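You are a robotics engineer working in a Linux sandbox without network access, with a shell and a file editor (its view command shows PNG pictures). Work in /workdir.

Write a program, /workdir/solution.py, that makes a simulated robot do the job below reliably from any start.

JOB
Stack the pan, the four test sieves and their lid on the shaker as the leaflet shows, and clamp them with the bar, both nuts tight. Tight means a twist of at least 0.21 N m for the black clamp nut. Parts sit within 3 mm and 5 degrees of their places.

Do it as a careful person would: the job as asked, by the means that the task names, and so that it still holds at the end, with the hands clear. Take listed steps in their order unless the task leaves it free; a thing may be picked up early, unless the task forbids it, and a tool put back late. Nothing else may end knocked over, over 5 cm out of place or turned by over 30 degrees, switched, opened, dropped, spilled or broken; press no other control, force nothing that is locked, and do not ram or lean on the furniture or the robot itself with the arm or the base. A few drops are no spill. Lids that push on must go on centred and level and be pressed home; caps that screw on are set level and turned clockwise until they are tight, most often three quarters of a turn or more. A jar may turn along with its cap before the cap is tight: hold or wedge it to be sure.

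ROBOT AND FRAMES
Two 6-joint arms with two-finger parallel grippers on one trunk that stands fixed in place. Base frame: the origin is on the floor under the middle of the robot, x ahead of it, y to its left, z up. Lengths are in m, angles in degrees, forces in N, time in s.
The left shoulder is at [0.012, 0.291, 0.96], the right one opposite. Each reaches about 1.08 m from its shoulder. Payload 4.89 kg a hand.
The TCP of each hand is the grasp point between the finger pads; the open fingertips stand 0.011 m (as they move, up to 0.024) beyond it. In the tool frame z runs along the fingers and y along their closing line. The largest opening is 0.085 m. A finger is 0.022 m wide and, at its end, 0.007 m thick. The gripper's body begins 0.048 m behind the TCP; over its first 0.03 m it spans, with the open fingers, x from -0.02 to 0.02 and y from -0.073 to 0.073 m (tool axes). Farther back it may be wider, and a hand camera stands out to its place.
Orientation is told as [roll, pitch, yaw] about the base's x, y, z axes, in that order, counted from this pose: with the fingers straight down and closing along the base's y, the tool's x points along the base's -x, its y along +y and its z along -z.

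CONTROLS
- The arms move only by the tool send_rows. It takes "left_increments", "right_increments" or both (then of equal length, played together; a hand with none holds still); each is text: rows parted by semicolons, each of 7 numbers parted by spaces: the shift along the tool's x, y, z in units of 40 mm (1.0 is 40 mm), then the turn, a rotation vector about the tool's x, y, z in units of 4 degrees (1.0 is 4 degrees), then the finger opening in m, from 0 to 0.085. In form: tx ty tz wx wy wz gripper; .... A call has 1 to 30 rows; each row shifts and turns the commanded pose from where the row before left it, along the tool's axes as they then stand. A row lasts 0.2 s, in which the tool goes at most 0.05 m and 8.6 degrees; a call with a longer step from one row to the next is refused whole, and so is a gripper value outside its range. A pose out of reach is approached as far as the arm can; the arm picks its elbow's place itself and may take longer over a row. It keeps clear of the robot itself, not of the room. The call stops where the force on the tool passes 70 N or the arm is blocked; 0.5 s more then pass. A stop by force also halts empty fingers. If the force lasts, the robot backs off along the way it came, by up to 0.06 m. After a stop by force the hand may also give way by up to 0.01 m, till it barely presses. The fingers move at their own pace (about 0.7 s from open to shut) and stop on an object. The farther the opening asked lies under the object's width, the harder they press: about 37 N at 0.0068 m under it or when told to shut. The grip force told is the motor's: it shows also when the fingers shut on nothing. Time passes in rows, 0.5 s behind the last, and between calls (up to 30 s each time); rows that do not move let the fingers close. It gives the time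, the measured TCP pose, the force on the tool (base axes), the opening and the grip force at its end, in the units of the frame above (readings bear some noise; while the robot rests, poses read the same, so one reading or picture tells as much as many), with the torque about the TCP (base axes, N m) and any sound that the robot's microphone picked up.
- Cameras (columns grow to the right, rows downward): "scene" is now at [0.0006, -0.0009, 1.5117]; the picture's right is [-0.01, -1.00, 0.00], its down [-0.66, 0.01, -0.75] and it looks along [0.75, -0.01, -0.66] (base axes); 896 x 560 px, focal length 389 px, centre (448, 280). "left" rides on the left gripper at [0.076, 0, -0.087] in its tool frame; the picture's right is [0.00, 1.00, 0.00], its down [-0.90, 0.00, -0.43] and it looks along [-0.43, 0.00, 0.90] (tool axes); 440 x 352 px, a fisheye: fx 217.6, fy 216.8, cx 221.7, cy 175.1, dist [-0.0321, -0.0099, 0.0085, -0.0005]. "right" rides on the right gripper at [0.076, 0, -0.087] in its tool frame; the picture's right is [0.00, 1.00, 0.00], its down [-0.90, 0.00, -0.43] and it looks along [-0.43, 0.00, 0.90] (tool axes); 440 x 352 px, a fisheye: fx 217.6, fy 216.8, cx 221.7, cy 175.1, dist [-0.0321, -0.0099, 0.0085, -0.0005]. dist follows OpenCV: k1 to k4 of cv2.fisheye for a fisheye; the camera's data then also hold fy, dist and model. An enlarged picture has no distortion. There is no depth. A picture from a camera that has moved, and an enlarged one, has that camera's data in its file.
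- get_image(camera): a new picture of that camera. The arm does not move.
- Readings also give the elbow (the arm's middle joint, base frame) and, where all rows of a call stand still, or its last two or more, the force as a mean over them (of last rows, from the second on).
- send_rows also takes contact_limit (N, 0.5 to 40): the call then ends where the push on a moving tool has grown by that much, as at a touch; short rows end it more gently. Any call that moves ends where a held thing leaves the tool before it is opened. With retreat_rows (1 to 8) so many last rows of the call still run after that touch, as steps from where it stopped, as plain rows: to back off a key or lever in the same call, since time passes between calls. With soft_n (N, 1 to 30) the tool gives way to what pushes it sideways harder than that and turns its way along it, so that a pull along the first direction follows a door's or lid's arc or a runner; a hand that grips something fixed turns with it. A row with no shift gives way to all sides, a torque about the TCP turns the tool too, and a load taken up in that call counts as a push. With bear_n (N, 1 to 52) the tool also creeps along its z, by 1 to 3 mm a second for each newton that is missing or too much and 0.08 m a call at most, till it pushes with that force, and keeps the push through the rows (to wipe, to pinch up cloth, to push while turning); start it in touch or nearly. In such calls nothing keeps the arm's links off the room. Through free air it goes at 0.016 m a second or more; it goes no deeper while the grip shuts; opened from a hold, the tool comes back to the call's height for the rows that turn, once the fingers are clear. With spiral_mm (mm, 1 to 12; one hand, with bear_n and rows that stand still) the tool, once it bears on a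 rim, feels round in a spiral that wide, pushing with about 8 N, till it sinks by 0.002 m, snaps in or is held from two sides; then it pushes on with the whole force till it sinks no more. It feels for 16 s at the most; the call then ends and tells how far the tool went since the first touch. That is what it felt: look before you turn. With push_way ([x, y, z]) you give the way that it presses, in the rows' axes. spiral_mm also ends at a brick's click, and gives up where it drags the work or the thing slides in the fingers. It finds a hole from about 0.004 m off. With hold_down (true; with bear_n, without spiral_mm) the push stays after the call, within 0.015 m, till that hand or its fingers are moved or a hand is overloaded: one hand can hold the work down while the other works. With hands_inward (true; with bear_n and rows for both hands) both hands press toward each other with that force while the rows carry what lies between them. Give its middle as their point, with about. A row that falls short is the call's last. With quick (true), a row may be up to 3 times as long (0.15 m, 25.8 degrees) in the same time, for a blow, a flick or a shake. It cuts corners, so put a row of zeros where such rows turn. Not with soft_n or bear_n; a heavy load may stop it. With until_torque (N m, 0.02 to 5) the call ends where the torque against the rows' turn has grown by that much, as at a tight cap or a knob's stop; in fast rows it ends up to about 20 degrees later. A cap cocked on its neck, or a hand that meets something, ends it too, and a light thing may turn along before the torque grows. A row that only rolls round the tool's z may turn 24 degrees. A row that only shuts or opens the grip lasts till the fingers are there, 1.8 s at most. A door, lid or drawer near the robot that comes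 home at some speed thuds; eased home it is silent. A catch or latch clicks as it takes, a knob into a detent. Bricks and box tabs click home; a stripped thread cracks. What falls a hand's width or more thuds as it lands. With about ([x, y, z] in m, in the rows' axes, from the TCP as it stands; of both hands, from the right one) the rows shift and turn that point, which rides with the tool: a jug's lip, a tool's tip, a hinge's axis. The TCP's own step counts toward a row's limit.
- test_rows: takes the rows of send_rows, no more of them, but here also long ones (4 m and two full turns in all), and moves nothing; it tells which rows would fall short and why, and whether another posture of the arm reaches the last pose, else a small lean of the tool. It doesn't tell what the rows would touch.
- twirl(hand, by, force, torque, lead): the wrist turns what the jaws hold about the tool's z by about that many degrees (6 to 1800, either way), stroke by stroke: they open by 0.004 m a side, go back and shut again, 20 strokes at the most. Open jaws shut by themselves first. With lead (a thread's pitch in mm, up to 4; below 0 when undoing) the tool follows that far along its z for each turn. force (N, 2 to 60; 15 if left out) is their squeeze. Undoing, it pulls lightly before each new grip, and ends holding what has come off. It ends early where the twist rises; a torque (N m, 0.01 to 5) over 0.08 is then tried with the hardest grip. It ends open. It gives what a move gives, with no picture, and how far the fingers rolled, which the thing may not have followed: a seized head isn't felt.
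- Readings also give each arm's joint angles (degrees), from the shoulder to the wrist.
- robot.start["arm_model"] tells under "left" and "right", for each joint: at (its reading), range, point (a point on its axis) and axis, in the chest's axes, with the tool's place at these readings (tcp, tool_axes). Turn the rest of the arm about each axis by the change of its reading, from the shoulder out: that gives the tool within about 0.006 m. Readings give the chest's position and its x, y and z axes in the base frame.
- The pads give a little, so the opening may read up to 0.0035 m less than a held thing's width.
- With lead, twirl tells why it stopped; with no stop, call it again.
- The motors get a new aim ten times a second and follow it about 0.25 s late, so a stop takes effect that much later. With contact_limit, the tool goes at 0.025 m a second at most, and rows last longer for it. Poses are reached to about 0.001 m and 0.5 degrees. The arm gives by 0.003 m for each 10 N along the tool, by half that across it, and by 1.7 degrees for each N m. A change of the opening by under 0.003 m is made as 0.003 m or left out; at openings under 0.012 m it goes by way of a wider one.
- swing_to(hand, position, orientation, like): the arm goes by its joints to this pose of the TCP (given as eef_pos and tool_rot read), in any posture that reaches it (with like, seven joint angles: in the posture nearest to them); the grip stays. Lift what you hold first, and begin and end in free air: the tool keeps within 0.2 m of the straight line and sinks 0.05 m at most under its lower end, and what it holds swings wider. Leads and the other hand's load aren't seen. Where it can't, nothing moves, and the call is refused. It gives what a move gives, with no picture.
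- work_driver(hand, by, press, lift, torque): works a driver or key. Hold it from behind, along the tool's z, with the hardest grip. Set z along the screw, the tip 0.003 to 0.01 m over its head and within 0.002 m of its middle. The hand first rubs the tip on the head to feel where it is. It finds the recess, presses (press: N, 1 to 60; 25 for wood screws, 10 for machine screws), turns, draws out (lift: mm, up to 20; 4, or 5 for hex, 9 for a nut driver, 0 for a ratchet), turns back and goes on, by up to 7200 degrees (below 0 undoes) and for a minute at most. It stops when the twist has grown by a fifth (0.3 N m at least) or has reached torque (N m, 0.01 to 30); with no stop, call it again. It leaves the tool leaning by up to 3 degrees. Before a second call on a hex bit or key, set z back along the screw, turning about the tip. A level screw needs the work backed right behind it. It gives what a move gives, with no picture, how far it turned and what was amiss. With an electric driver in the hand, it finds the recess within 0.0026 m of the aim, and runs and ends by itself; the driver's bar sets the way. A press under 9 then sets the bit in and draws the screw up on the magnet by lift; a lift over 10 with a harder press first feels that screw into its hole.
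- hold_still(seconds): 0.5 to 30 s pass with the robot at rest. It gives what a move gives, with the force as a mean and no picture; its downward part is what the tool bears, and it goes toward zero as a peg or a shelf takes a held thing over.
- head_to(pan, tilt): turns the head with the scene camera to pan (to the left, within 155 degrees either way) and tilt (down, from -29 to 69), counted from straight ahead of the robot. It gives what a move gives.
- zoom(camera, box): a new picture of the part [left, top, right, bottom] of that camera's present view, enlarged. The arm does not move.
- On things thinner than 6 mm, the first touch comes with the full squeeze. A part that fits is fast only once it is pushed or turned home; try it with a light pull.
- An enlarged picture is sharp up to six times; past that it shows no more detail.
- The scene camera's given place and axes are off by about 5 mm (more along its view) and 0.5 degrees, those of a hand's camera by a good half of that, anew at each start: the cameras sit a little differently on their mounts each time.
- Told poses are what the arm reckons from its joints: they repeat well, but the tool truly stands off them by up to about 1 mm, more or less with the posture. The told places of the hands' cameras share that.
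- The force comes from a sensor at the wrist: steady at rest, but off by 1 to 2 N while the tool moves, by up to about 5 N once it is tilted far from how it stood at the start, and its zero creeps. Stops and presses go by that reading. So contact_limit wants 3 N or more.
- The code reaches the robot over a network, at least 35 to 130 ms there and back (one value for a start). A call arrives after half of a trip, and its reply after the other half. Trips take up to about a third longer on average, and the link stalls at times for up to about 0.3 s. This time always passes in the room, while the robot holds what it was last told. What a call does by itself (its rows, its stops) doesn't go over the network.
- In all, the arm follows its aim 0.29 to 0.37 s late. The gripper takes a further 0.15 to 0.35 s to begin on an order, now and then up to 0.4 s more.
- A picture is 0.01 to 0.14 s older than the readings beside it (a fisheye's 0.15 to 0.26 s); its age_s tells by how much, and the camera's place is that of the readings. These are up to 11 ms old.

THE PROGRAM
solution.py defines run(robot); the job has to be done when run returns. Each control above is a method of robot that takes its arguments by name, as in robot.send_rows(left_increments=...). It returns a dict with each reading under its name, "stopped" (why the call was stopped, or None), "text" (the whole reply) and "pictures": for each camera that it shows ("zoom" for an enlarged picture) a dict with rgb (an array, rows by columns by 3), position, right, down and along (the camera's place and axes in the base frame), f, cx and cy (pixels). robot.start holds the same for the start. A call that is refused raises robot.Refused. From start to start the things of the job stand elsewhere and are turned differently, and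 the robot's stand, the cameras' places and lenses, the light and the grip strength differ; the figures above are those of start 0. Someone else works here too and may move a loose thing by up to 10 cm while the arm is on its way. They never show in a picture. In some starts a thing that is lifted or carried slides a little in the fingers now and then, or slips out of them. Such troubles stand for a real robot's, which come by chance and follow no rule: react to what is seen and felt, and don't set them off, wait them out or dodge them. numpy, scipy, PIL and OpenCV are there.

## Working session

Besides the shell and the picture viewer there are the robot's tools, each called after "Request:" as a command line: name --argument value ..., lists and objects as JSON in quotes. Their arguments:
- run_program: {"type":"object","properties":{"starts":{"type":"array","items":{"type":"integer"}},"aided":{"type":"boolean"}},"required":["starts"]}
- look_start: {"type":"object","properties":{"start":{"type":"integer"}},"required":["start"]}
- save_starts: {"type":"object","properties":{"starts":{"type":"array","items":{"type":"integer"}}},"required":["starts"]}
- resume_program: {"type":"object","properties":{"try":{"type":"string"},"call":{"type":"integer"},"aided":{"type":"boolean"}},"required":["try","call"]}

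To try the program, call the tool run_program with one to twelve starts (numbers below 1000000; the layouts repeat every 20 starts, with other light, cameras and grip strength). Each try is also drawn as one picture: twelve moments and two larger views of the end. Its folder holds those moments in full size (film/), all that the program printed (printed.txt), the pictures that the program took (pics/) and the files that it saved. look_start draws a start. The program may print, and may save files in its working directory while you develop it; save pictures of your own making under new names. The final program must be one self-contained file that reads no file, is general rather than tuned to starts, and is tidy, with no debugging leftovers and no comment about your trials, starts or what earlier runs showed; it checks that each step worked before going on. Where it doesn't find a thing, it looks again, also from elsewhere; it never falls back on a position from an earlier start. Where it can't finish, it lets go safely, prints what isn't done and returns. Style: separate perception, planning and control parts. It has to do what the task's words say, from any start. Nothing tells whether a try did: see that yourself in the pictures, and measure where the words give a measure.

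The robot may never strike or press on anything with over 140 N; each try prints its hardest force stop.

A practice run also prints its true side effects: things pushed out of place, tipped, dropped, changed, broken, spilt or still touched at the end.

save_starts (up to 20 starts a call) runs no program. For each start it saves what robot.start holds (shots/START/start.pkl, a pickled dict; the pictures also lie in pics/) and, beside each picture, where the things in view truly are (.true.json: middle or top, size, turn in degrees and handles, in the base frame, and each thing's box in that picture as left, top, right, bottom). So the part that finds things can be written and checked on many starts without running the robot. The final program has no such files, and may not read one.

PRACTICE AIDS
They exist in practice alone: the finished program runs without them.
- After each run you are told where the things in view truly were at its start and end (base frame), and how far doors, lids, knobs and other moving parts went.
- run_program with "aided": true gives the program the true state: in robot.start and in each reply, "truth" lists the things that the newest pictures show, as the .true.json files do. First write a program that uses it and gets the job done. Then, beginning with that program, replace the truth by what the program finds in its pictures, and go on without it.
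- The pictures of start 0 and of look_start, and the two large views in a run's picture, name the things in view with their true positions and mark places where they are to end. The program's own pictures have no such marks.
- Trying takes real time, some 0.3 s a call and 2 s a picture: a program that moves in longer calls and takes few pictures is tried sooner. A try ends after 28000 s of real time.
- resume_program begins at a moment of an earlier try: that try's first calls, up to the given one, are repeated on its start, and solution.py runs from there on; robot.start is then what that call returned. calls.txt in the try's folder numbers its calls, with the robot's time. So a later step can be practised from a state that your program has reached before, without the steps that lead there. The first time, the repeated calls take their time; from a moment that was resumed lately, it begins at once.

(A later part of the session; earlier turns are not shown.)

View /workdir/tmp/all0.png

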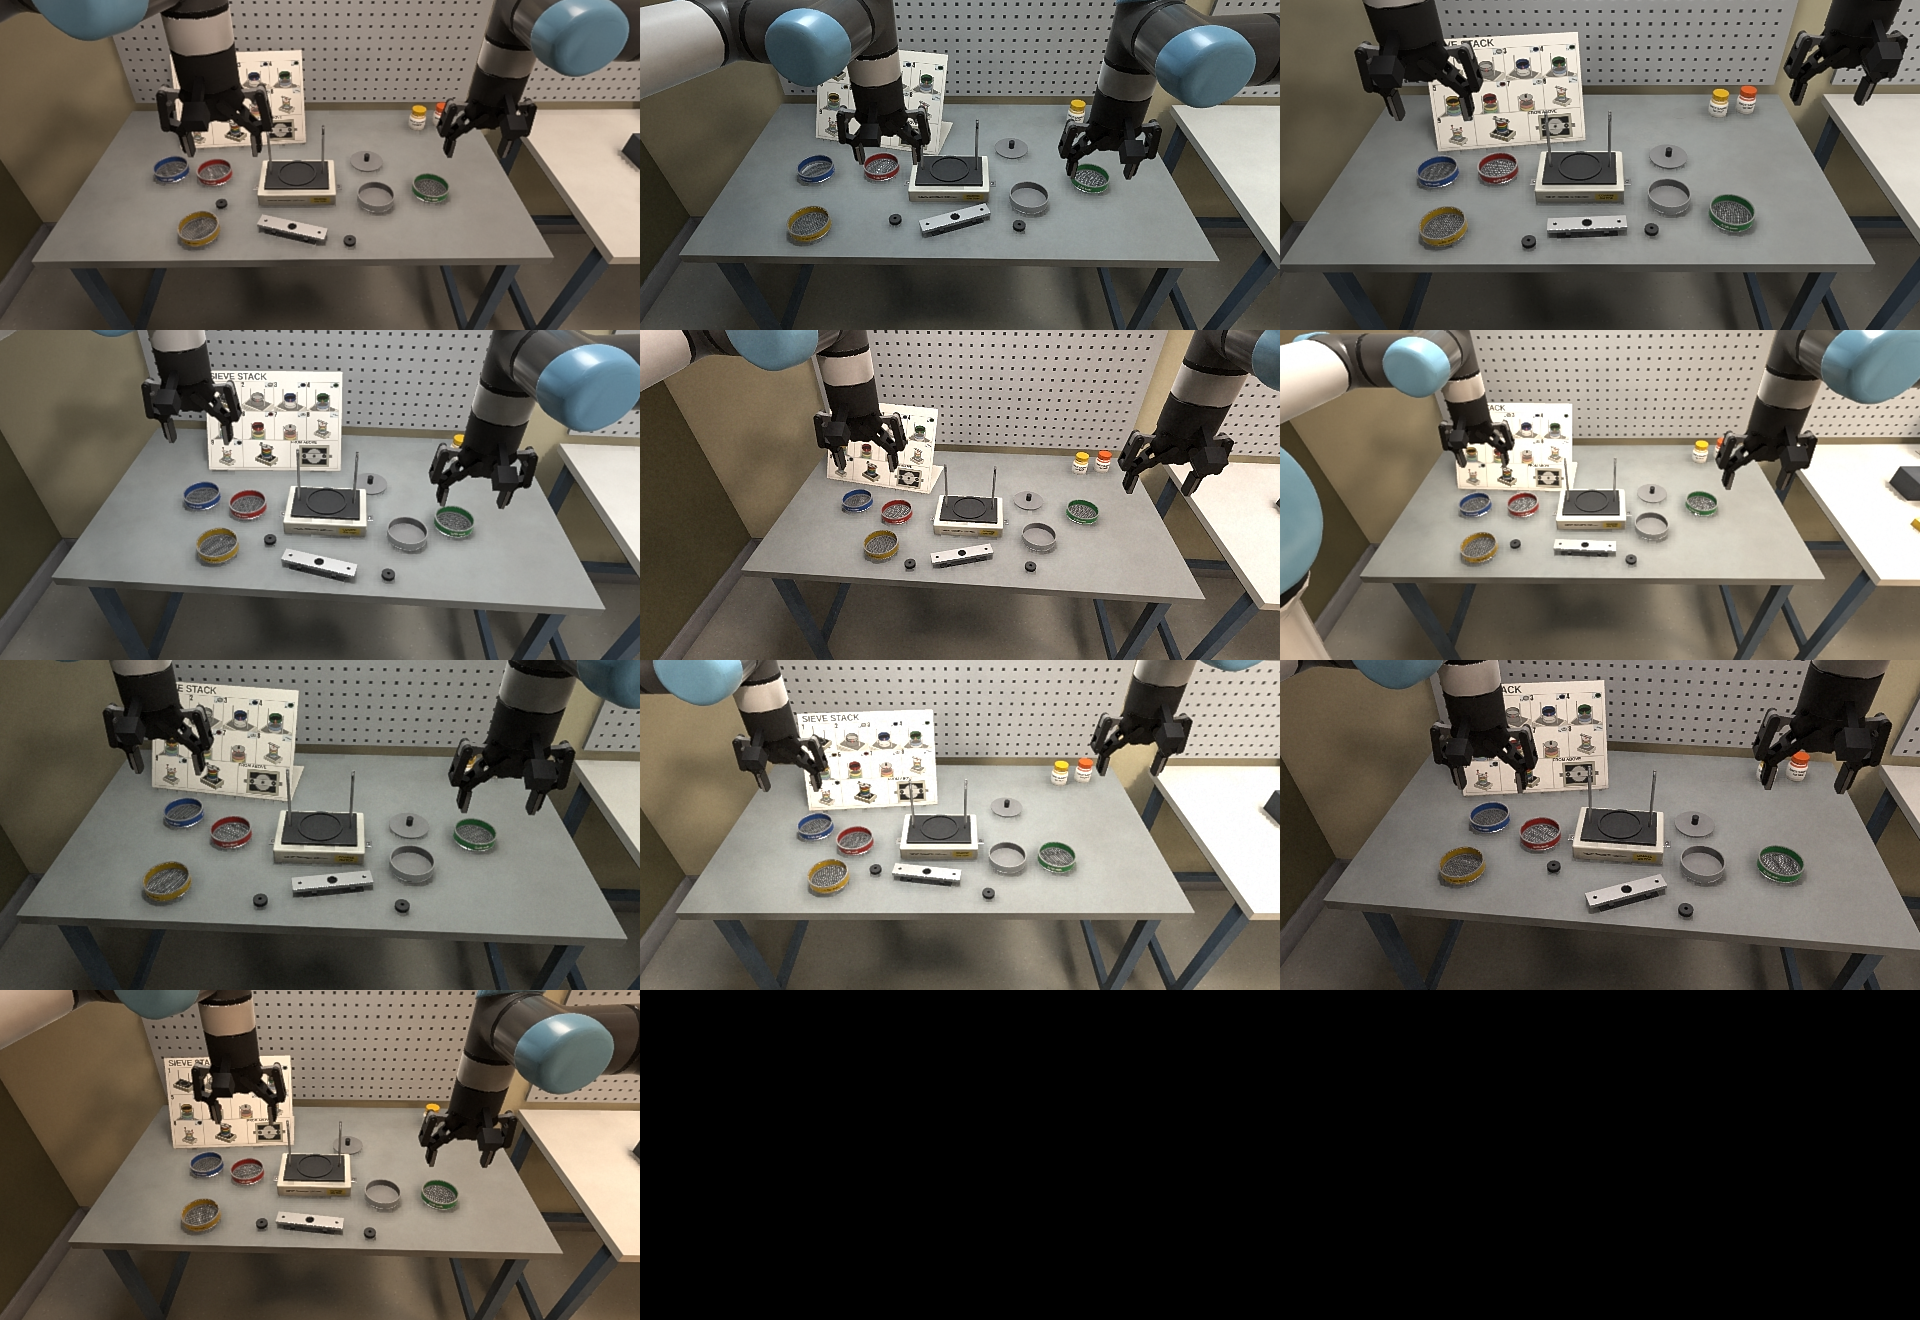

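View /workdir/tmp/all1.png

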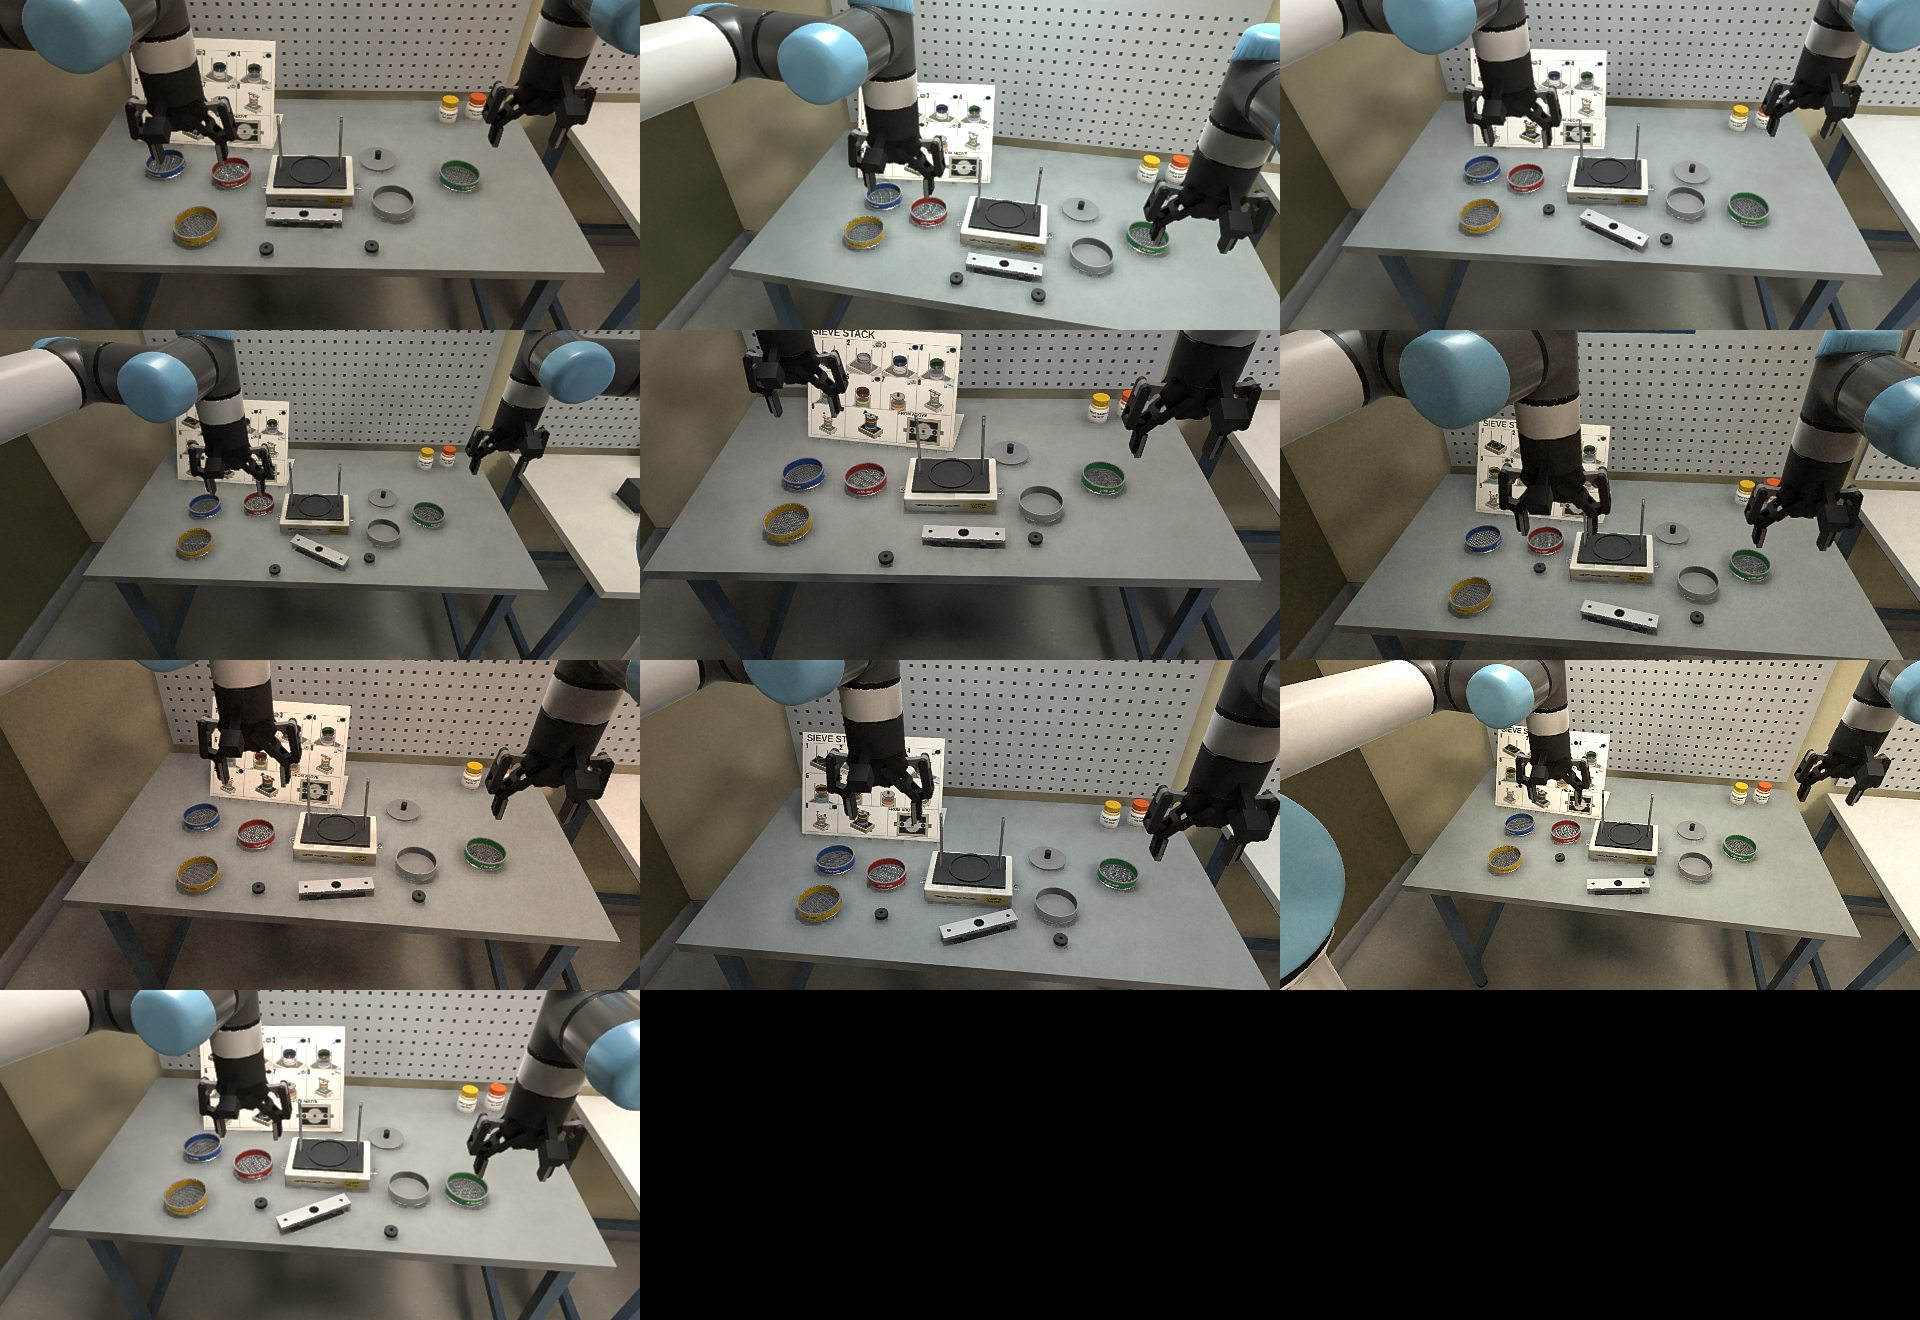

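```bash
cd /workdir; cat > solution.py <<'EOF'
import numpy as np, pickle
from PIL import Image
from scipy.spatial.transform import Rotation as Rot
R0=np.diag([-1.,1,-1])
def rmat(rpy): return Rot.from_euler('xyz',rpy,degrees=True).as_matrix()@R0
def project(pic,P):
    d=np.asarray(P)-pic['position']
    return pic['cx']+pic['f']*d@pic['right']/(d@pic['along']), pic['cy']+pic['f']*d@pic['down']/(d@pic['along'])
def run(robot):
    st=robot.start
    def rows(hand,p,rpy,g):
        p0=np.array(st[hand+'_eef_pos']);Ra=rmat(st[hand+'_tool_rot']);Rb=rmat(rpy)
        rv=Rot.from_matrix(Ra.T@Rb).as_rotvec(degrees=True)
        n=int(max(1,np.ceil(np.linalg.norm(np.array(p)-p0)/0.04),np.ceil(np.linalg.norm(rv)/7)))
        out=[];R=Ra
        for i in range(n):
            t=R.T@(np.array(p)-p0)/n/0.04
            out.append(' '.join('%.5f'%v for v in [*t,*(rv/n/4),g]))
            R=R@Rot.from_rotvec(rv/n,degrees=True).as_matrix()
        return ';'.join(out)
    def go(hand,p,rpy=(0,0,0),g=0.085):
        nonlocal st
        st=robot.send_rows(**{hand+'_increments':rows(hand,p,rpy,g)})
        print(st['text'], list(st['pictures']))
    go('left',[0.5,0.6,1.15]); go('right',[0.5,-0.6,1.15])
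    r=robot.get_image(camera='scene'); pic=r['pictures']['scene']
    print(r['text'])
    def z(name,P,w,h):
        u,v=project(pic,P)
        r=robot.zoom(camera='scene',box=[int(u-w),int(v-h),int(u+w),int(v+h)])
        p=r['pictures']['zoom']
        print(name,{k:(v.shape if k=='rgb' else v) for k,v in p.items()})
        Image.fromarray(p['rgb']).save(name+'.png')
    z('leaflet',[1.12,0.27,0.87],80,55)
    z('shaker',[0.88,0.07,0.83],75,47)
    z('bar',[0.696,0.03,0.758],75,47)
    z('pan',[0.88,-0.2,0.756],75,47)
    z('sieves',[0.85,0.33,0.756],75,55)
    go('left',[0.95,0.27,1.05],(0,-35,0))
    r=robot.zoom(camera='left',box=[100,50,340,250]);Image.fromarray(r['pictures']['zoom']['rgb']).save('l1.png')
    print({k:(v.shape if k=='rgb' else v) for k,v in r['pictures']['zoom'].items()})
    go('left',[0.75,0.07,1.0],(0,-10,0))
    r=robot.zoom(camera='left',box=[100,50,340,250]);Image.fromarray(r['pictures']['zoom']['rgb']).save('l2.png')
    go('left',[0.70,0.06,0.86],(0,0,0))
    r=robot.zoom(camera='left',box=[100,50,340,250]);Image.fromarray(r['pictures']['zoom']['rgb']).save('l3.png')
    go('left',[0.70,0.30,0.84],(0,0,0))
    r=robot.zoom(camera='left',box=[100,50,340,250]);Image.fromarray(r['pictures']['zoom']['rgb']).save('l4.png')
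    print(st.get('truth'))
EOF
```

```text
(no output)
```

Request:
run_program --starts '[0]' --aided true

```text
start 0: the program ran to its end; ended at 19 s after 16 calls; force stops 0; side effects: none; picture: runs/002_start0/film.png
truly, at the start (base frame, m): steel catch pan middle [0.812, -0.174, 0.756], turned -88.0 degrees; blue test sieve middle [0.943, 0.441, 0.756], turned -90.0 degrees; green test sieve middle [0.849, -0.339, 0.756], turned -100.0 degrees; yellow test sieve middle [0.695, 0.302, 0.756], turned -99.0 degrees; red test sieve middle [0.927, 0.305, 0.756], turned -97.0 degrees; sieve lid middle [0.994, -0.167, 0.757], turned -74.0 degrees; clamp bar middle [0.696, 0.059, 0.758], turned -107.0 degrees; black clamp nut middle [0.795, 0.263, 0.748], turned 6.0 degrees; black clamp nut middle [0.655, -0.09, 0.748], turned 26.0 degrees
truly, at the end (base frame, m): steel catch pan middle [0.812, -0.174, 0.756], turned -88.0 degrees; blue test sieve middle [0.943, 0.441, 0.756], turned -90.0 degrees; green test sieve middle [0.849, -0.339, 0.756], turned -100.0 degrees; yellow test sieve middle [0.695, 0.302, 0.756], turned -99.0 degrees; red test sieve middle [0.927, 0.305, 0.756], turned -97.0 degrees; sieve lid middle [0.994, -0.167, 0.757], turned -74.0 degrees; clamp bar middle [0.696, 0.059, 0.758], turned -107.0 degrees; black clamp nut middle [0.795, 0.263, 0.748], turned 6.0 degrees; black clamp nut middle [0.655, -0.09, 0.748], turned 26.0 degrees; bar rest middle [0.696, 0.059, 0.746], turned -107.0 degrees
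9, 0.0, 93.5, 88.7, 90.0, -38.7]
right_elbow: [0.0358, -0.3922, 1.3829]
left joints allow a turn about the tool's z of: [190.0, -150.0]
chest position: [0.0001, 0.0, 0.96]
chest axes: [[1.0, 0.0, 0.0], [0.0, 1.0, 0.0], [0.0, 0.0, 1.0]]
head pan, tilt: [-0.6, 41.5] []
clock: 18.4
left_eef_pos: [0.7003, 0.2995, 0.8399]
left_tool_rot: [-0.3, 0.0, -0.2]
left_force: [0.0, -0.3, 0.4]
left_torque: [0.05, -0.01, 0.0]
left_width: 0.0851
left_grip_force: 0.0
left_joint angles: [-1.3, 32.1, 0.0, 95.3, 127.4, 89.7, -1.5]
left_elbow: [0.286, 0.4181, 1.3199]
right_eef_pos: [0.4998, -0.6003, 1.1506]
right_tool_rot: [0.0, 0.0, 0.0]
right_force: [0.0, 0.5, 0.1]
right_torque: [-0.06, -0.01, -0.02]
right_width: 0.0851
right_grip_force: 0.0
right_joint angles: [-38.6, -4.8, 0.0, 93.5, 88.7, 90.0, -38.7]
right_elbow: [0.0358, -0.3922, 1.3829]
left joints allow a turn about the tool's z of: [170.0, -170.0]
chest position: [0.0001, 0.0, 0.96]
chest axes: [[1.0, 0.0001, 0.0], [-0.0001, 1.0, 0.0001], [0.0, -0.0001, 1.0]]
head pan, tilt: [-0.6, 41.5] []
[{'name': 'steel catch pan', 'centre': [0.812, -0.174, 0.756], 'size': [0.105, 0.105, 0.032], 'yaw': -88.0, 'tilt': 0, 'foot_top_z': [0.74, 0.772]}, {'name': 'blue test sieve', 'centre': [0.943, 0.441, 0.756], 'size': [0.105, 0.105, 0.032], 'yaw': -90.0, 'tilt': 0, 'foot_top_z': [0.74, 0.772]}, {'name': 'green test sieve', 'centre': [0.849, -0.339, 0.756], 'size': [0.105, 0.105, 0.032], 'yaw': -100.0, 'tilt': 0, 'foot_top_z': [0.74, 0.772]}, {'name': 'yellow test sieve', 'centre': [0.695, 0.302, 0.756], 'size': [0.105, 0.105, 0.032], 'yaw': -99.0, 'tilt': 0, 'foot_top_z': [0.74, 0.772]}, {'name': 'red test sieve', 'centre': [0.927, 0.305, 0.756], 'size': [0.105, 0.105, 0.032], 'yaw': -97.0, 'tilt': 0, 'foot_top_z': [0.74, 0.772]}, {'name': 'sieve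 lid', 'centre': [0.994, -0.167, 0.757], 'size': [0.105, 0.105, 0.034], 'yaw': -74.0, 'tilt': 0, 'foot_top_z': [0.74, 0.774]}, {'name': 'clamp bar', 'centre': [0.696, 0.059, 0.758], 'size': [0.184, 0.038, 0.01], 'yaw': -107.0, 'tilt': 0, 'foot_top_z': [0.753, 0.763]}, {'name': 'black clamp nut', 'centre': [0.795, 0.263, 0.748], 'size': [0.032, 0.032, 0.017], 'yaw': 6.0, 'tilt': 0, 'foot_top_z': [0.74, 0.757]}, {'name': 'black clamp nut', 'centre': [0.655, -0.09, 0.748], 'size': [0.032, 0.032, 0.017], 'yaw': 26.0, 'tilt': 0, 'foot_top_z': [0.74, 0.757]}, {'name': 'bar rest', 'centre': [0.696, 0.059, 0.746], 'size': [0.14, 0.052, 0.013], 'yaw': -107.0, 'tilt': 0, 'foot_top_z': [0.74, 0.753]}]
```

```bash
cd /workdir; ls -R runs | head -70; cat runs/002_start0/calls.txt | cut -c1-200; grep -v '^left_\|^right_\|^chest' runs/002_start0/printed.txt | cut -c1-400 | head -50
```

```text
runs:
002_start0

runs/002_start0:
bar.png
calls.txt
film
film.png
l1.png
l2.png
l3.png
l4.png
leaflet.png
pan.png
pics
printed.txt
shaker.png
sieves.png
solution.py

runs/002_start0/film:
00_0s.png
01_0s.png
02_6s.png
03_6s.png
04_6s.png
05_6s.png
06_11s.png
07_11s.png
08_18s.png
09_18s.png
10_19s.png
11_19s.png

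runs/002_start0/pics:
000_left.json
000_left.png
000_right.json
000_right.png
000_scene.json
000_scene.png
004_scene.json
004_scene.png
005_zoom.json
005_zoom.png
006_zoom.json
006_zoom.png
007_zoom.json
007_zoom.png
008_zoom.json
008_zoom.png
009_zoom.json
009_zoom.png
012_zoom.json
012_zoom.png
014_zoom.json
014_zoom.png
016_zoom.json
016_zoom.png
019_zoom.json
019_zoom.png
1 3.1 s send_rows
2 5.6 s send_rows
3 5.7 s get_image
4 5.8 s zoom
5 6.1 s zoom
6 6.5 s zoom
7 6.9 s zoom
8 7.3 s zoom
9 11.4 s send_rows
10 11.5 s zoom
11 13.9 s send_rows
12 14.0 s zoom
13 16.1 s send_rows
14 16.2 s zoom
15 18.4 s send_rows
16 18.5 s zoom
clock: 3.1
left joints allow a turn about the tool's z of: [130.0, -210.0]
head pan, tilt: [-0.6, 41.5] []
clock: 5.6
right joints allow a turn about the tool's z of: [210.0, -130.0]
head pan, tilt: [-0.6, 41.5] []
taken
leaflet {'position': array([ 5.0000e-04, -1.0000e-03,  1.5117e+00]), 'right': array([-0.0106, -0.9999,  0.    ]), 'down': array([-0.663 ,  0.007 , -0.7486]), 'along': array([ 0.7486, -0.0079, -0.663 ]), 'f': 1980.2, 'cx': 896.0, 'cy': 692.4, 'age_s': 0.098, 'rgb': (560, 896, 3)}
shaker {'position': array([ 5.0000e-04, -9.0000e-04,  1.5117e+00]), 'right': array([-0.0105, -0.9999,  0.    ]), 'down': array([-0.663 ,  0.007 , -0.7486]), 'along': array([ 0.7486, -0.0079, -0.663 ]), 'f': 2317.2, 'cx': 620.8, 'cy': 434.9, 'age_s': 0.105, 'rgb': (560, 896, 3)}
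bar {'position': array([ 6.0000e-04, -9.0000e-04,  1.5117e+00]), 'right': array([-0.0105, -0.9999,  0.    ]), 'down': array([-0.663 ,  0.0069, -0.7486]), 'along': array([ 0.7485, -0.0079, -0.6631]), 'f': 2317.2, 'cx': 537.4, 'cy': 47.7, 'age_s': 0.093, 'rgb': (560, 896, 3)}
pan {'position': array([ 6.0000e-04, -9.0000e-04,  1.5117e+00]), 'right': array([-0.0105, -0.9999,  0.    ]), 'down': array([-0.663 ,  0.007 , -0.7486]), 'along': array([ 0.7485, -0.0078, -0.6631]), 'f': 2317.2, 'cx': 72.7, 'cy': 321.7, 'age_s': 0.097, 'rgb': (560, 896, 3)}
sieves {'position': array([ 6.0000e-04, -9.0000e-04,  1.5117e+00]), 'right': array([-0.0105, -0.9999,  0.    ]), 'down': array([-0.663 ,  0.007 , -0.7486]), 'along': array([ 0.7485, -0.0078, -0.6631]), 'f': 1980.2, 'cx': 1043.6, 'cy': 274.9, 'age_s': 0.09, 'rgb': (560, 896, 3)}
clock: 11.4
left joints allow a turn about the tool's z of: [170.0, -170.0]
head pan, tilt: [-0.6, 41.5] []
{'position': array([0.8374, 0.2715, 1.077 ]), 'right': array([-0.0025,  1.    ,  0.0012]), 'down': array([4.971e-01, 2.000e-04, 8.677e-01]), 'along': array([ 0.8677,  0.0029, -0.4971]), 'f': 298.7, 'cx': 224.0, 'cy': 273.5, 'age_s': 0.184, 'rgb': (440, 440, 3)}
clock: 13.9
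left joints allow a turn about the tool's z of: [190.0, -150.0]
head pan, tilt: [-0.6, 41.5] []
clock: 16.1
left joints allow a turn about the tool's z of: [190.0, -150.0]
head pan, tilt: [-0.6, 41.5] []
clock: 18.4
left joints allow a turn about the tool's z of: [170.0, -170.0]
head pan, tilt: [-0.6, 41.5] []
[{'name': 'steel catch pan', 'centre': [0.812, -0.174, 0.756], 'size': [0.105, 0.105, 0.032], 'yaw': -88.0, 'tilt': 0, 'foot_top_z': [0.74, 0.772]}, {'name': 'blue test sieve', 'centre': [0.943, 0.441, 0.756], 'size': [0.105, 0.105, 0.032], 'yaw': -90.0, 'tilt': 0, 'foot_top_z': [0.74, 0.772]}, {'name': 'green test sieve', 'centre': [0.849, -0.339, 0.756], 'size': [0.105, 0.105, 0.032], 'yaw': -10
```

View /workdir/runs/002_start0/leaflet.png

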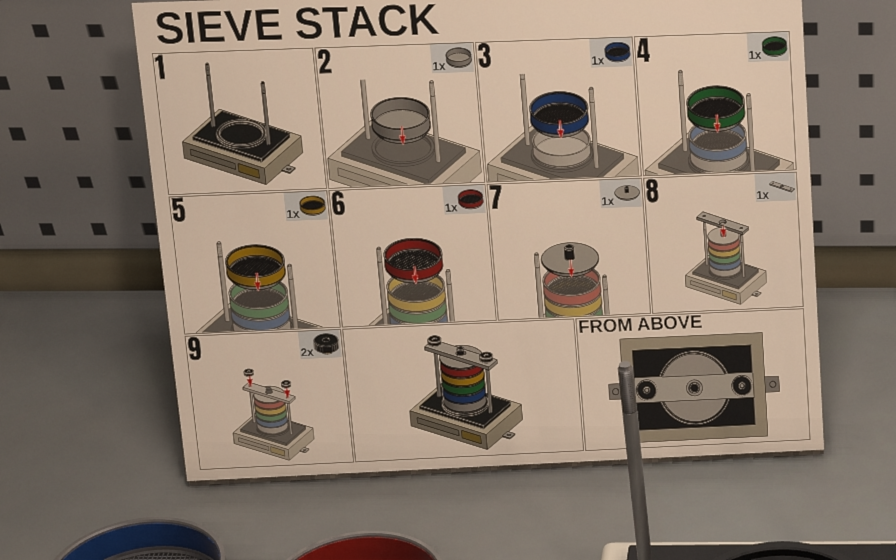

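View /workdir/runs/002_start0/shaker.png

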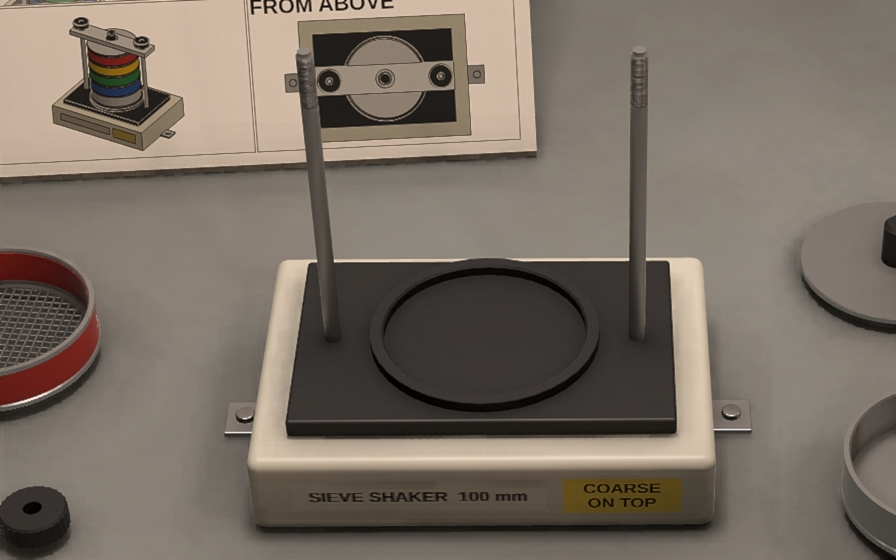

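View /workdir/runs/002_start0/bar.png

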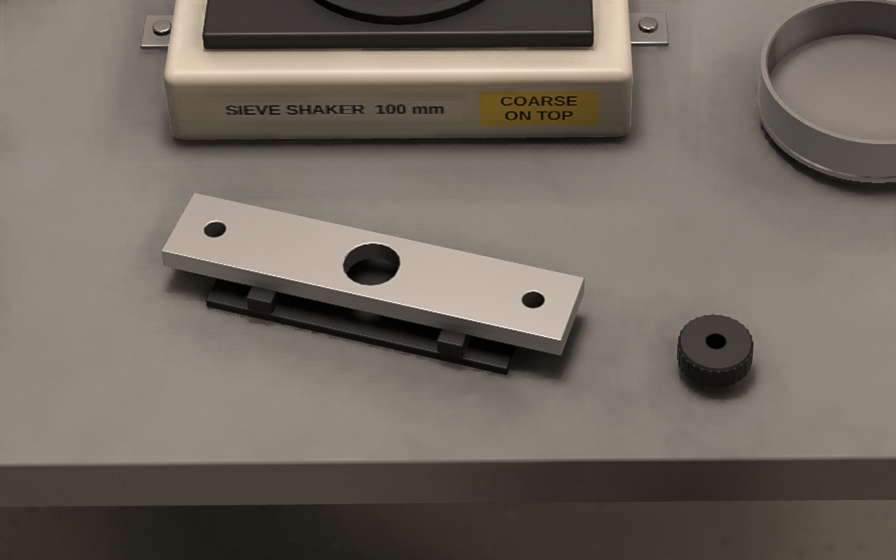

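View /workdir/runs/002_start0/pan.png

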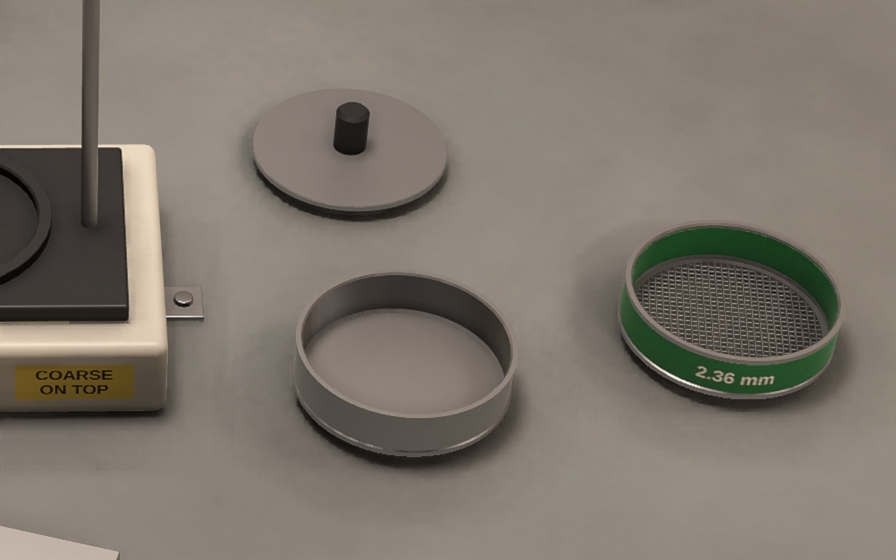

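View /workdir/runs/002_start0/sieves.png

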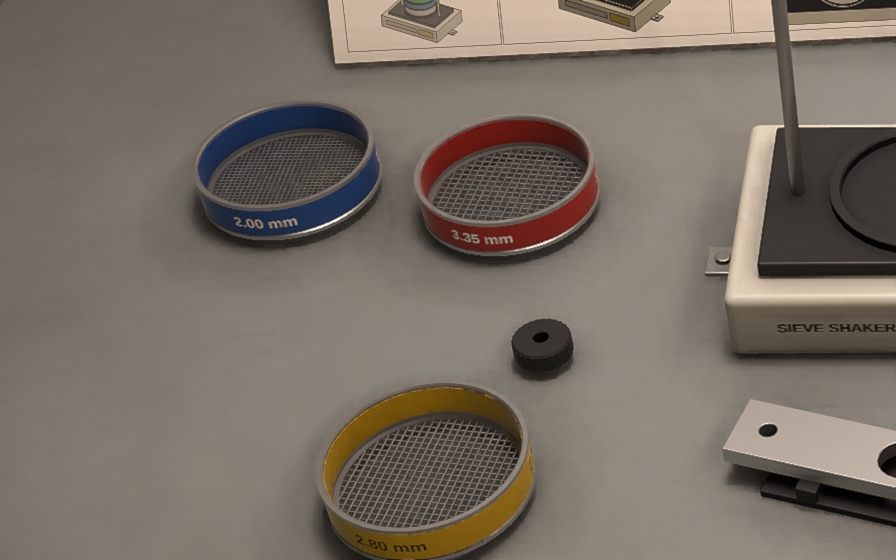

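```bash
cd /workdir; python3 -c "
from PIL import Image
W=Image.new('RGB',(880,880))
for i in range(4): W.paste(Image.open(f'runs/002_start0/l{i+1}.png'),((i%2)*440,(i//2)*440))
W.resize((1320,1320),Image.LANCZOS).save('tmp/a.png')"
```

```text
(no output)
```

View /workdir/tmp/a.png

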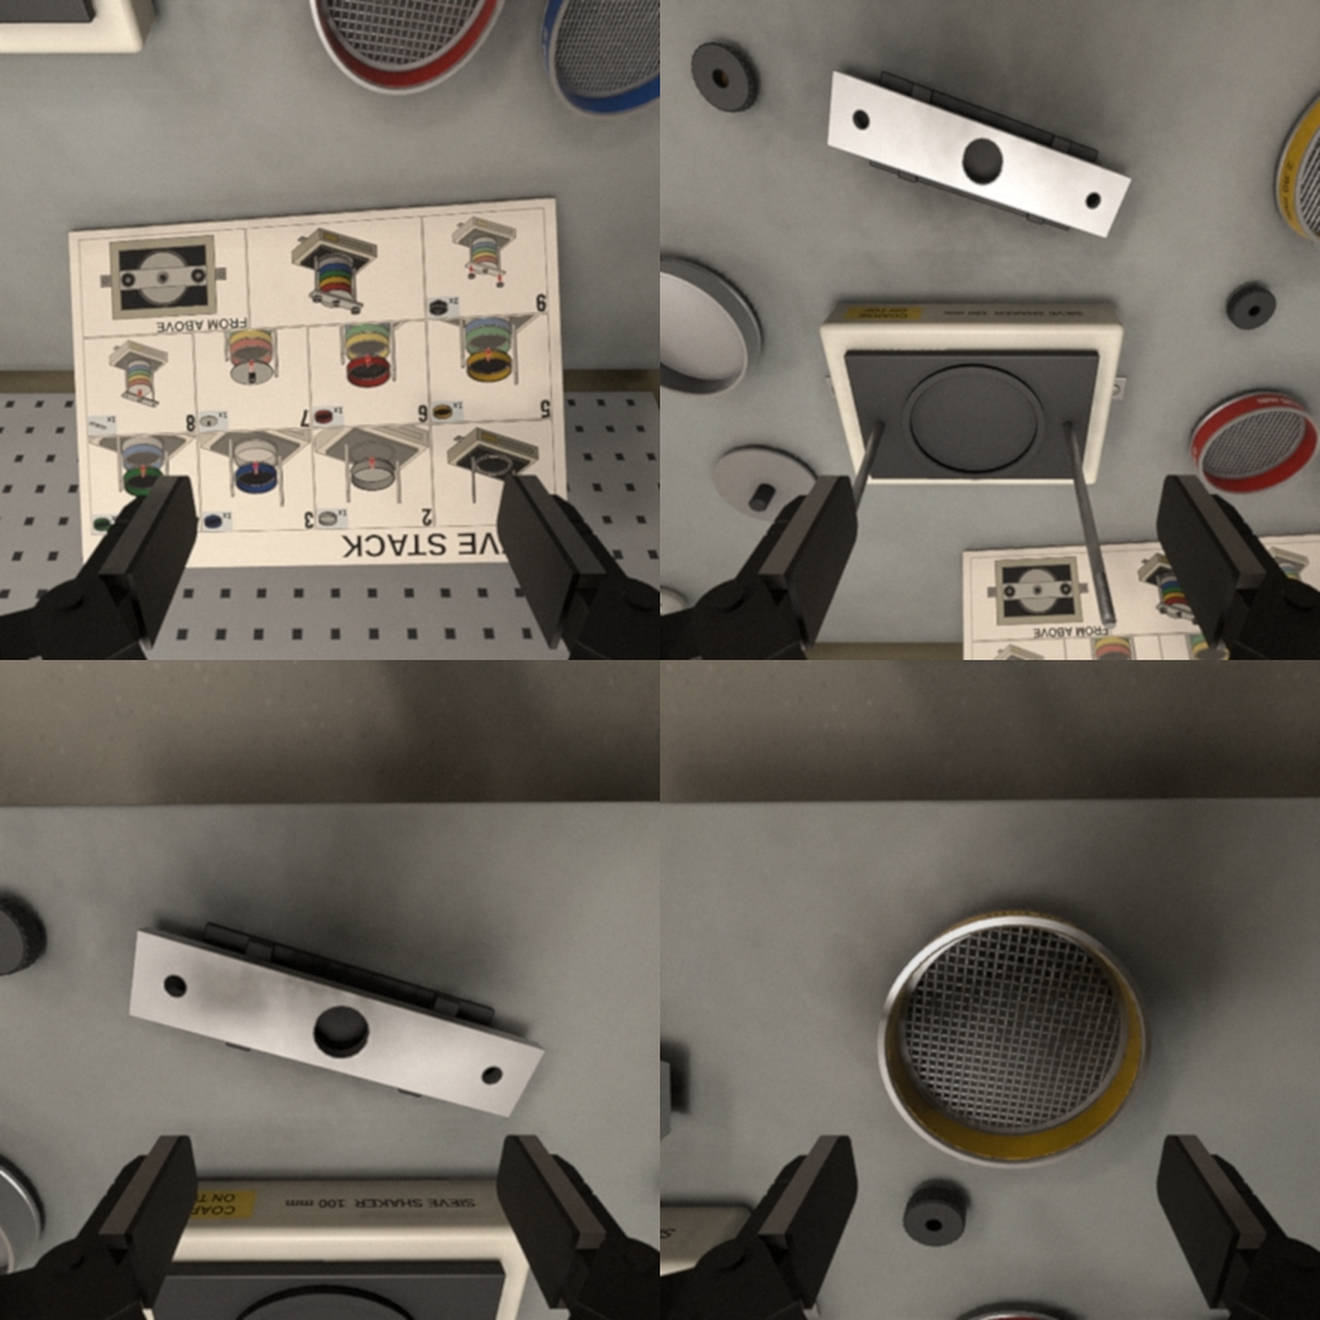

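View /workdir/runs/002_start0/film.png

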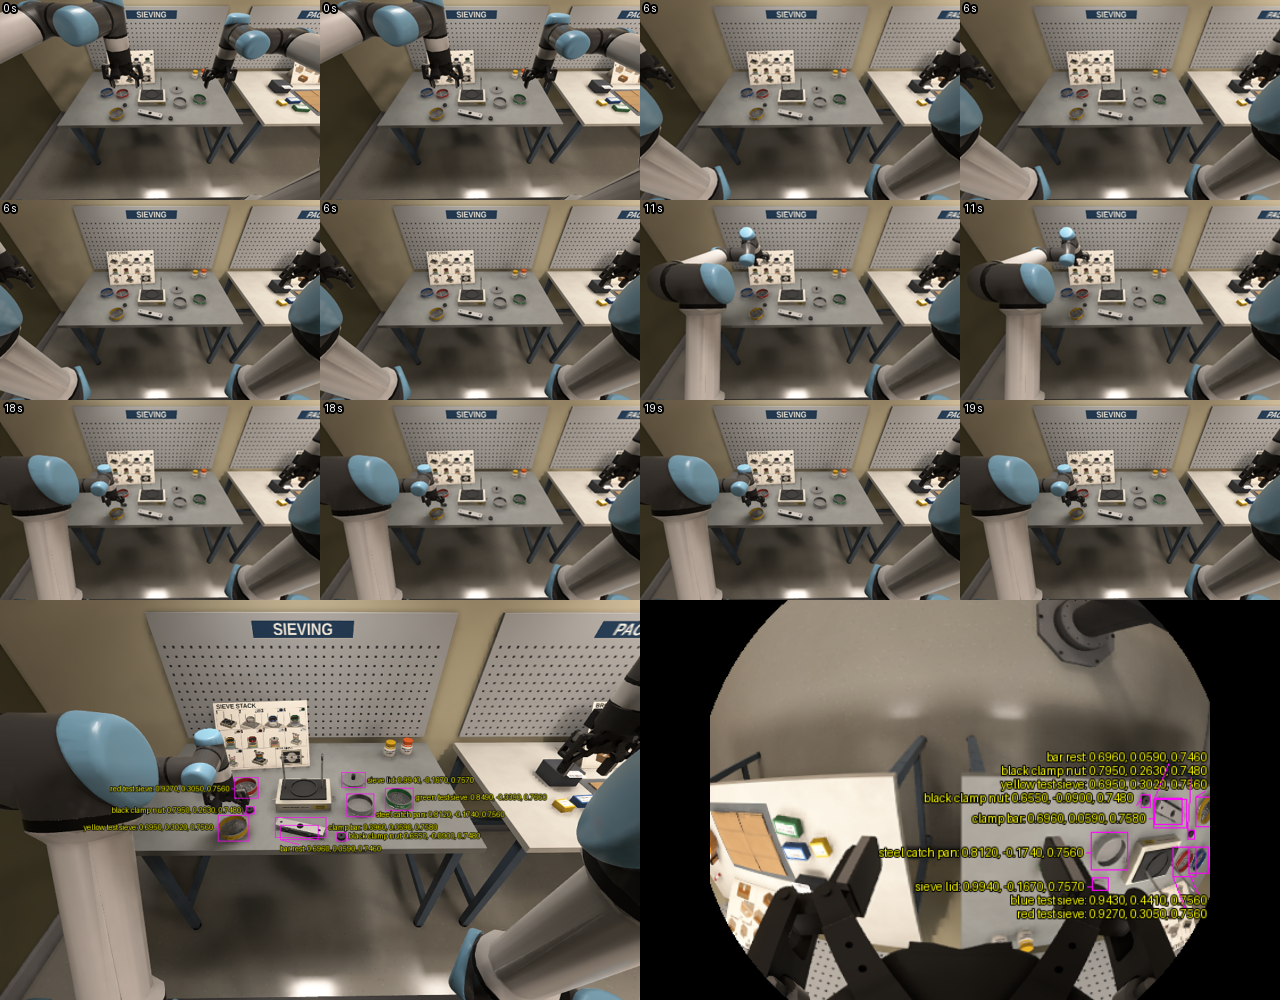

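```bash
cd /workdir; python3 - <<'EOF'
import pickle,numpy as np,json
np.set_printoptions(precision=4,suppress=True,linewidth=200)
from scipy.spatial.transform import Rotation as Rot
for s in [0,1,2]:
  d=pickle.load(open(f'shots/{s}/start.pkl','rb'))
  for h in ['left','right']:
    m=d['arm_model'][h]
    at=np.radians(m['at']);P=np.array(m['point']);A=np.array(m['axis']);tcp=np.array(m['tcp']);T=np.array(m['tool_axes']).T
    # go to zero config
    P=P.copy();A=A.copy()
    for i in range(7):
        if not A[i].any(): continue
        R=Rot.from_rotvec(-at[i]*A[i]/np.linalg.norm(A[i])).as_matrix()
        for j in range(i+1,7): P[j]=P[i]+R@(P[j]-P[i]);A[j]=R@A[j]
        tcp=P[i]+R@(tcp-P[i]);T=R@T
    if s==0: print(h);print(np.c_[P,A]);print(tcp);print(T)
    else: print(h,tcp)
for s in range(20):
    seen={}
    for c in ['scene','left','right']:
        for t in json.load(open(f'shots/{s}/pics/000_{c}.true.json'))['things']:
            seen[(t['name'],tuple(t['centre']))]=t
    o=[]
    for k,t in sorted(seen.items()):
        if 'rest' in t['name']: continue
        c=t['centre'];r=min(np.hypot(c[0]-.06,c[1]-.42),np.hypot(c[0]-.06,c[1]+.42))
        o.append('%s %.3f'%(t['name'].split()[0][:3] if 'lid' not in t['name'] else 'lid(%.3f,%.3f)'%(c[0],c[1]),r))
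    print(s,' '.join(o))
EOF
```

```text
left
[[ 0.06    0.42    0.      0.      0.     -1.    ]
 [ 0.06    0.282   0.     -0.      1.      0.    ]
 [ 0.06    0.282   0.      0.      0.      0.    ]
 [ 0.06    0.413   0.425  -0.      1.     -0.    ]
 [ 0.0601  0.413   0.8171  0.     -1.     -0.    ]
 [ 0.06    0.286   0.8171  1.      0.     -0.    ]
 [ 0.1601  0.186   0.8171  0.0001  1.      0.0001]]
[0.16  0.044 0.817]
[[-1.      0.0001 -0.0001]
 [ 0.0001  0.0001 -1.    ]
 [-0.0001 -1.     -0.0001]]
right
[[ 0.06   -0.42    0.      0.      0.      1.    ]
 [ 0.06   -0.282   0.      0.      1.      0.    ]
 [ 0.06   -0.282   0.      0.      0.      0.    ]
 [ 0.06   -0.413   0.425   0.      1.      0.    ]
 [ 0.06   -0.4129  0.817  -0.     -1.     -0.    ]
 [ 0.06   -0.286   0.817  -1.      0.      0.    ]
 [ 0.16   -0.1861  0.817   0.      1.     -0.    ]]
[ 0.16   -0.044   0.8171]
[[-1. -0.  0.]
 [ 0.  0.  1.]
 [-0.  1. -0.]]
left [0.1601 0.044  0.8169]
right [ 0.1599 -0.0439  0.817 ]
left [0.1601 0.0439 0.817 ]
right [ 0.16  -0.044  0.817]
0 bla 0.680 bla 0.752 blu 0.883 cla 0.731 gre 0.793 red 0.875 lid(0.994,-0.167) 0.968 ste 0.791 yel 0.646
1 bla 0.703 bla 0.700 blu 0.856 cla 0.767 gre 0.826 red 0.885 lid(1.041,-0.139) 1.020 ste 0.782 yel 0.636
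2 bla 0.654 bla 0.704 blu 0.838 cla 0.757 gre 0.692 red 0.865 lid(0.977,-0.190) 0.945 ste 0.783 yel 0.645
3 bla 0.676 bla 0.737 blu 0.859 cla 0.721 gre 0.808 red 0.843 lid(1.028,-0.076) 1.027 ste 0.785 yel 0.671
4 bla 0.634 bla 0.675 blu 0.869 cla 0.736 gre 0.872 red 0.828 lid(0.990,-0.155) 0.967 ste 0.775 yel 0.671
5 bla 0.697 bla 0.678 blu 0.841 cla 0.741 gre 0.854 red 0.852 lid(0.978,-0.160) 0.954 ste 0.787 yel 0.643
6 bla 0.664 bla 0.653 blu 0.903 cla 0.778 gre 0.850 red 0.839 lid(0.950,-0.182) 0.921 ste 0.772 yel 0.646
7 bla 0.688 bla 0.714 blu 0.863 cla 0.750 gre 0.742 red 0.807 lid(1.041,-0.165) 1.014 ste 0.778 yel 0.659
8 bla 0.667 bla 0.729 blu 0.854 cla 0.744 gre 0.756 red 0.819 lid(0.955,-0.145) 0.936 ste 0.779 yel 0.669
9 bla 0.668 bla 0.657 blu 0.859 cla 0.722 gre 0.744 red 0.842 lid(1.052,-0.056) 1.057 ste 0.781 yel 0.639
10 bla 0.649 bla 0.680 blu 0.879 cla 0.776 gre 0.849 red 0.860 lid(0.987,-0.134) 0.970 ste 0.783 yel 0.657
11 bla 0.703 bla 0.670 blu 0.874 cla 0.770 gre 0.843 red 0.845 lid(0.997,-0.156) 0.973 ste 0.782 yel 0.715
12 bla 0.687 bla 0.729 blu 0.844 cla 0.747 gre 0.734 red 0.824 lid(0.945,-0.193) 0.914 ste 0.782 yel 0.656
13 bla 0.636 bla 0.702 blu 0.844 cla 0.759 gre 0.833 red 0.881 lid(0.987,-0.184) 0.957 ste 0.777 yel 0.667
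14 bla 0.629 bla 0.701 blu 0.853 cla 0.763 gre 0.853 red 0.849 lid(1.026,-0.102) 1.017 ste 0.792 yel 0.677
15 bla 0.675 bla 0.785 blu 0.868 cla 0.730 gre 0.818 red 0.892 lid(1.012,-0.123) 0.997 ste 0.772 yel 0.647
16 bla 0.647 bla 0.678 blu 0.874 cla 0.742 gre 0.792 red 0.825 lid(1.039,-0.144) 1.017 ste 0.778 yel 0.646
17 bla 0.681 bla 0.692 blu 0.856 cla 0.771 gre 0.881 red 0.827 lid(0.999,-0.162) 0.974 ste 0.781 yel 0.687
18 bla 0.795 bla 0.739 blu 0.859 cla 0.725 gre 0.849 red 0.859 lid(0.987,-0.180) 0.958 ste 0.772 yel 0.680
19 bla 0.671 bla 0.692 blu 0.856 cla 0.725 gre 0.755 red 0.813 lid(1.020,-0.110) 1.009 ste 0.782 yel 0.660
```

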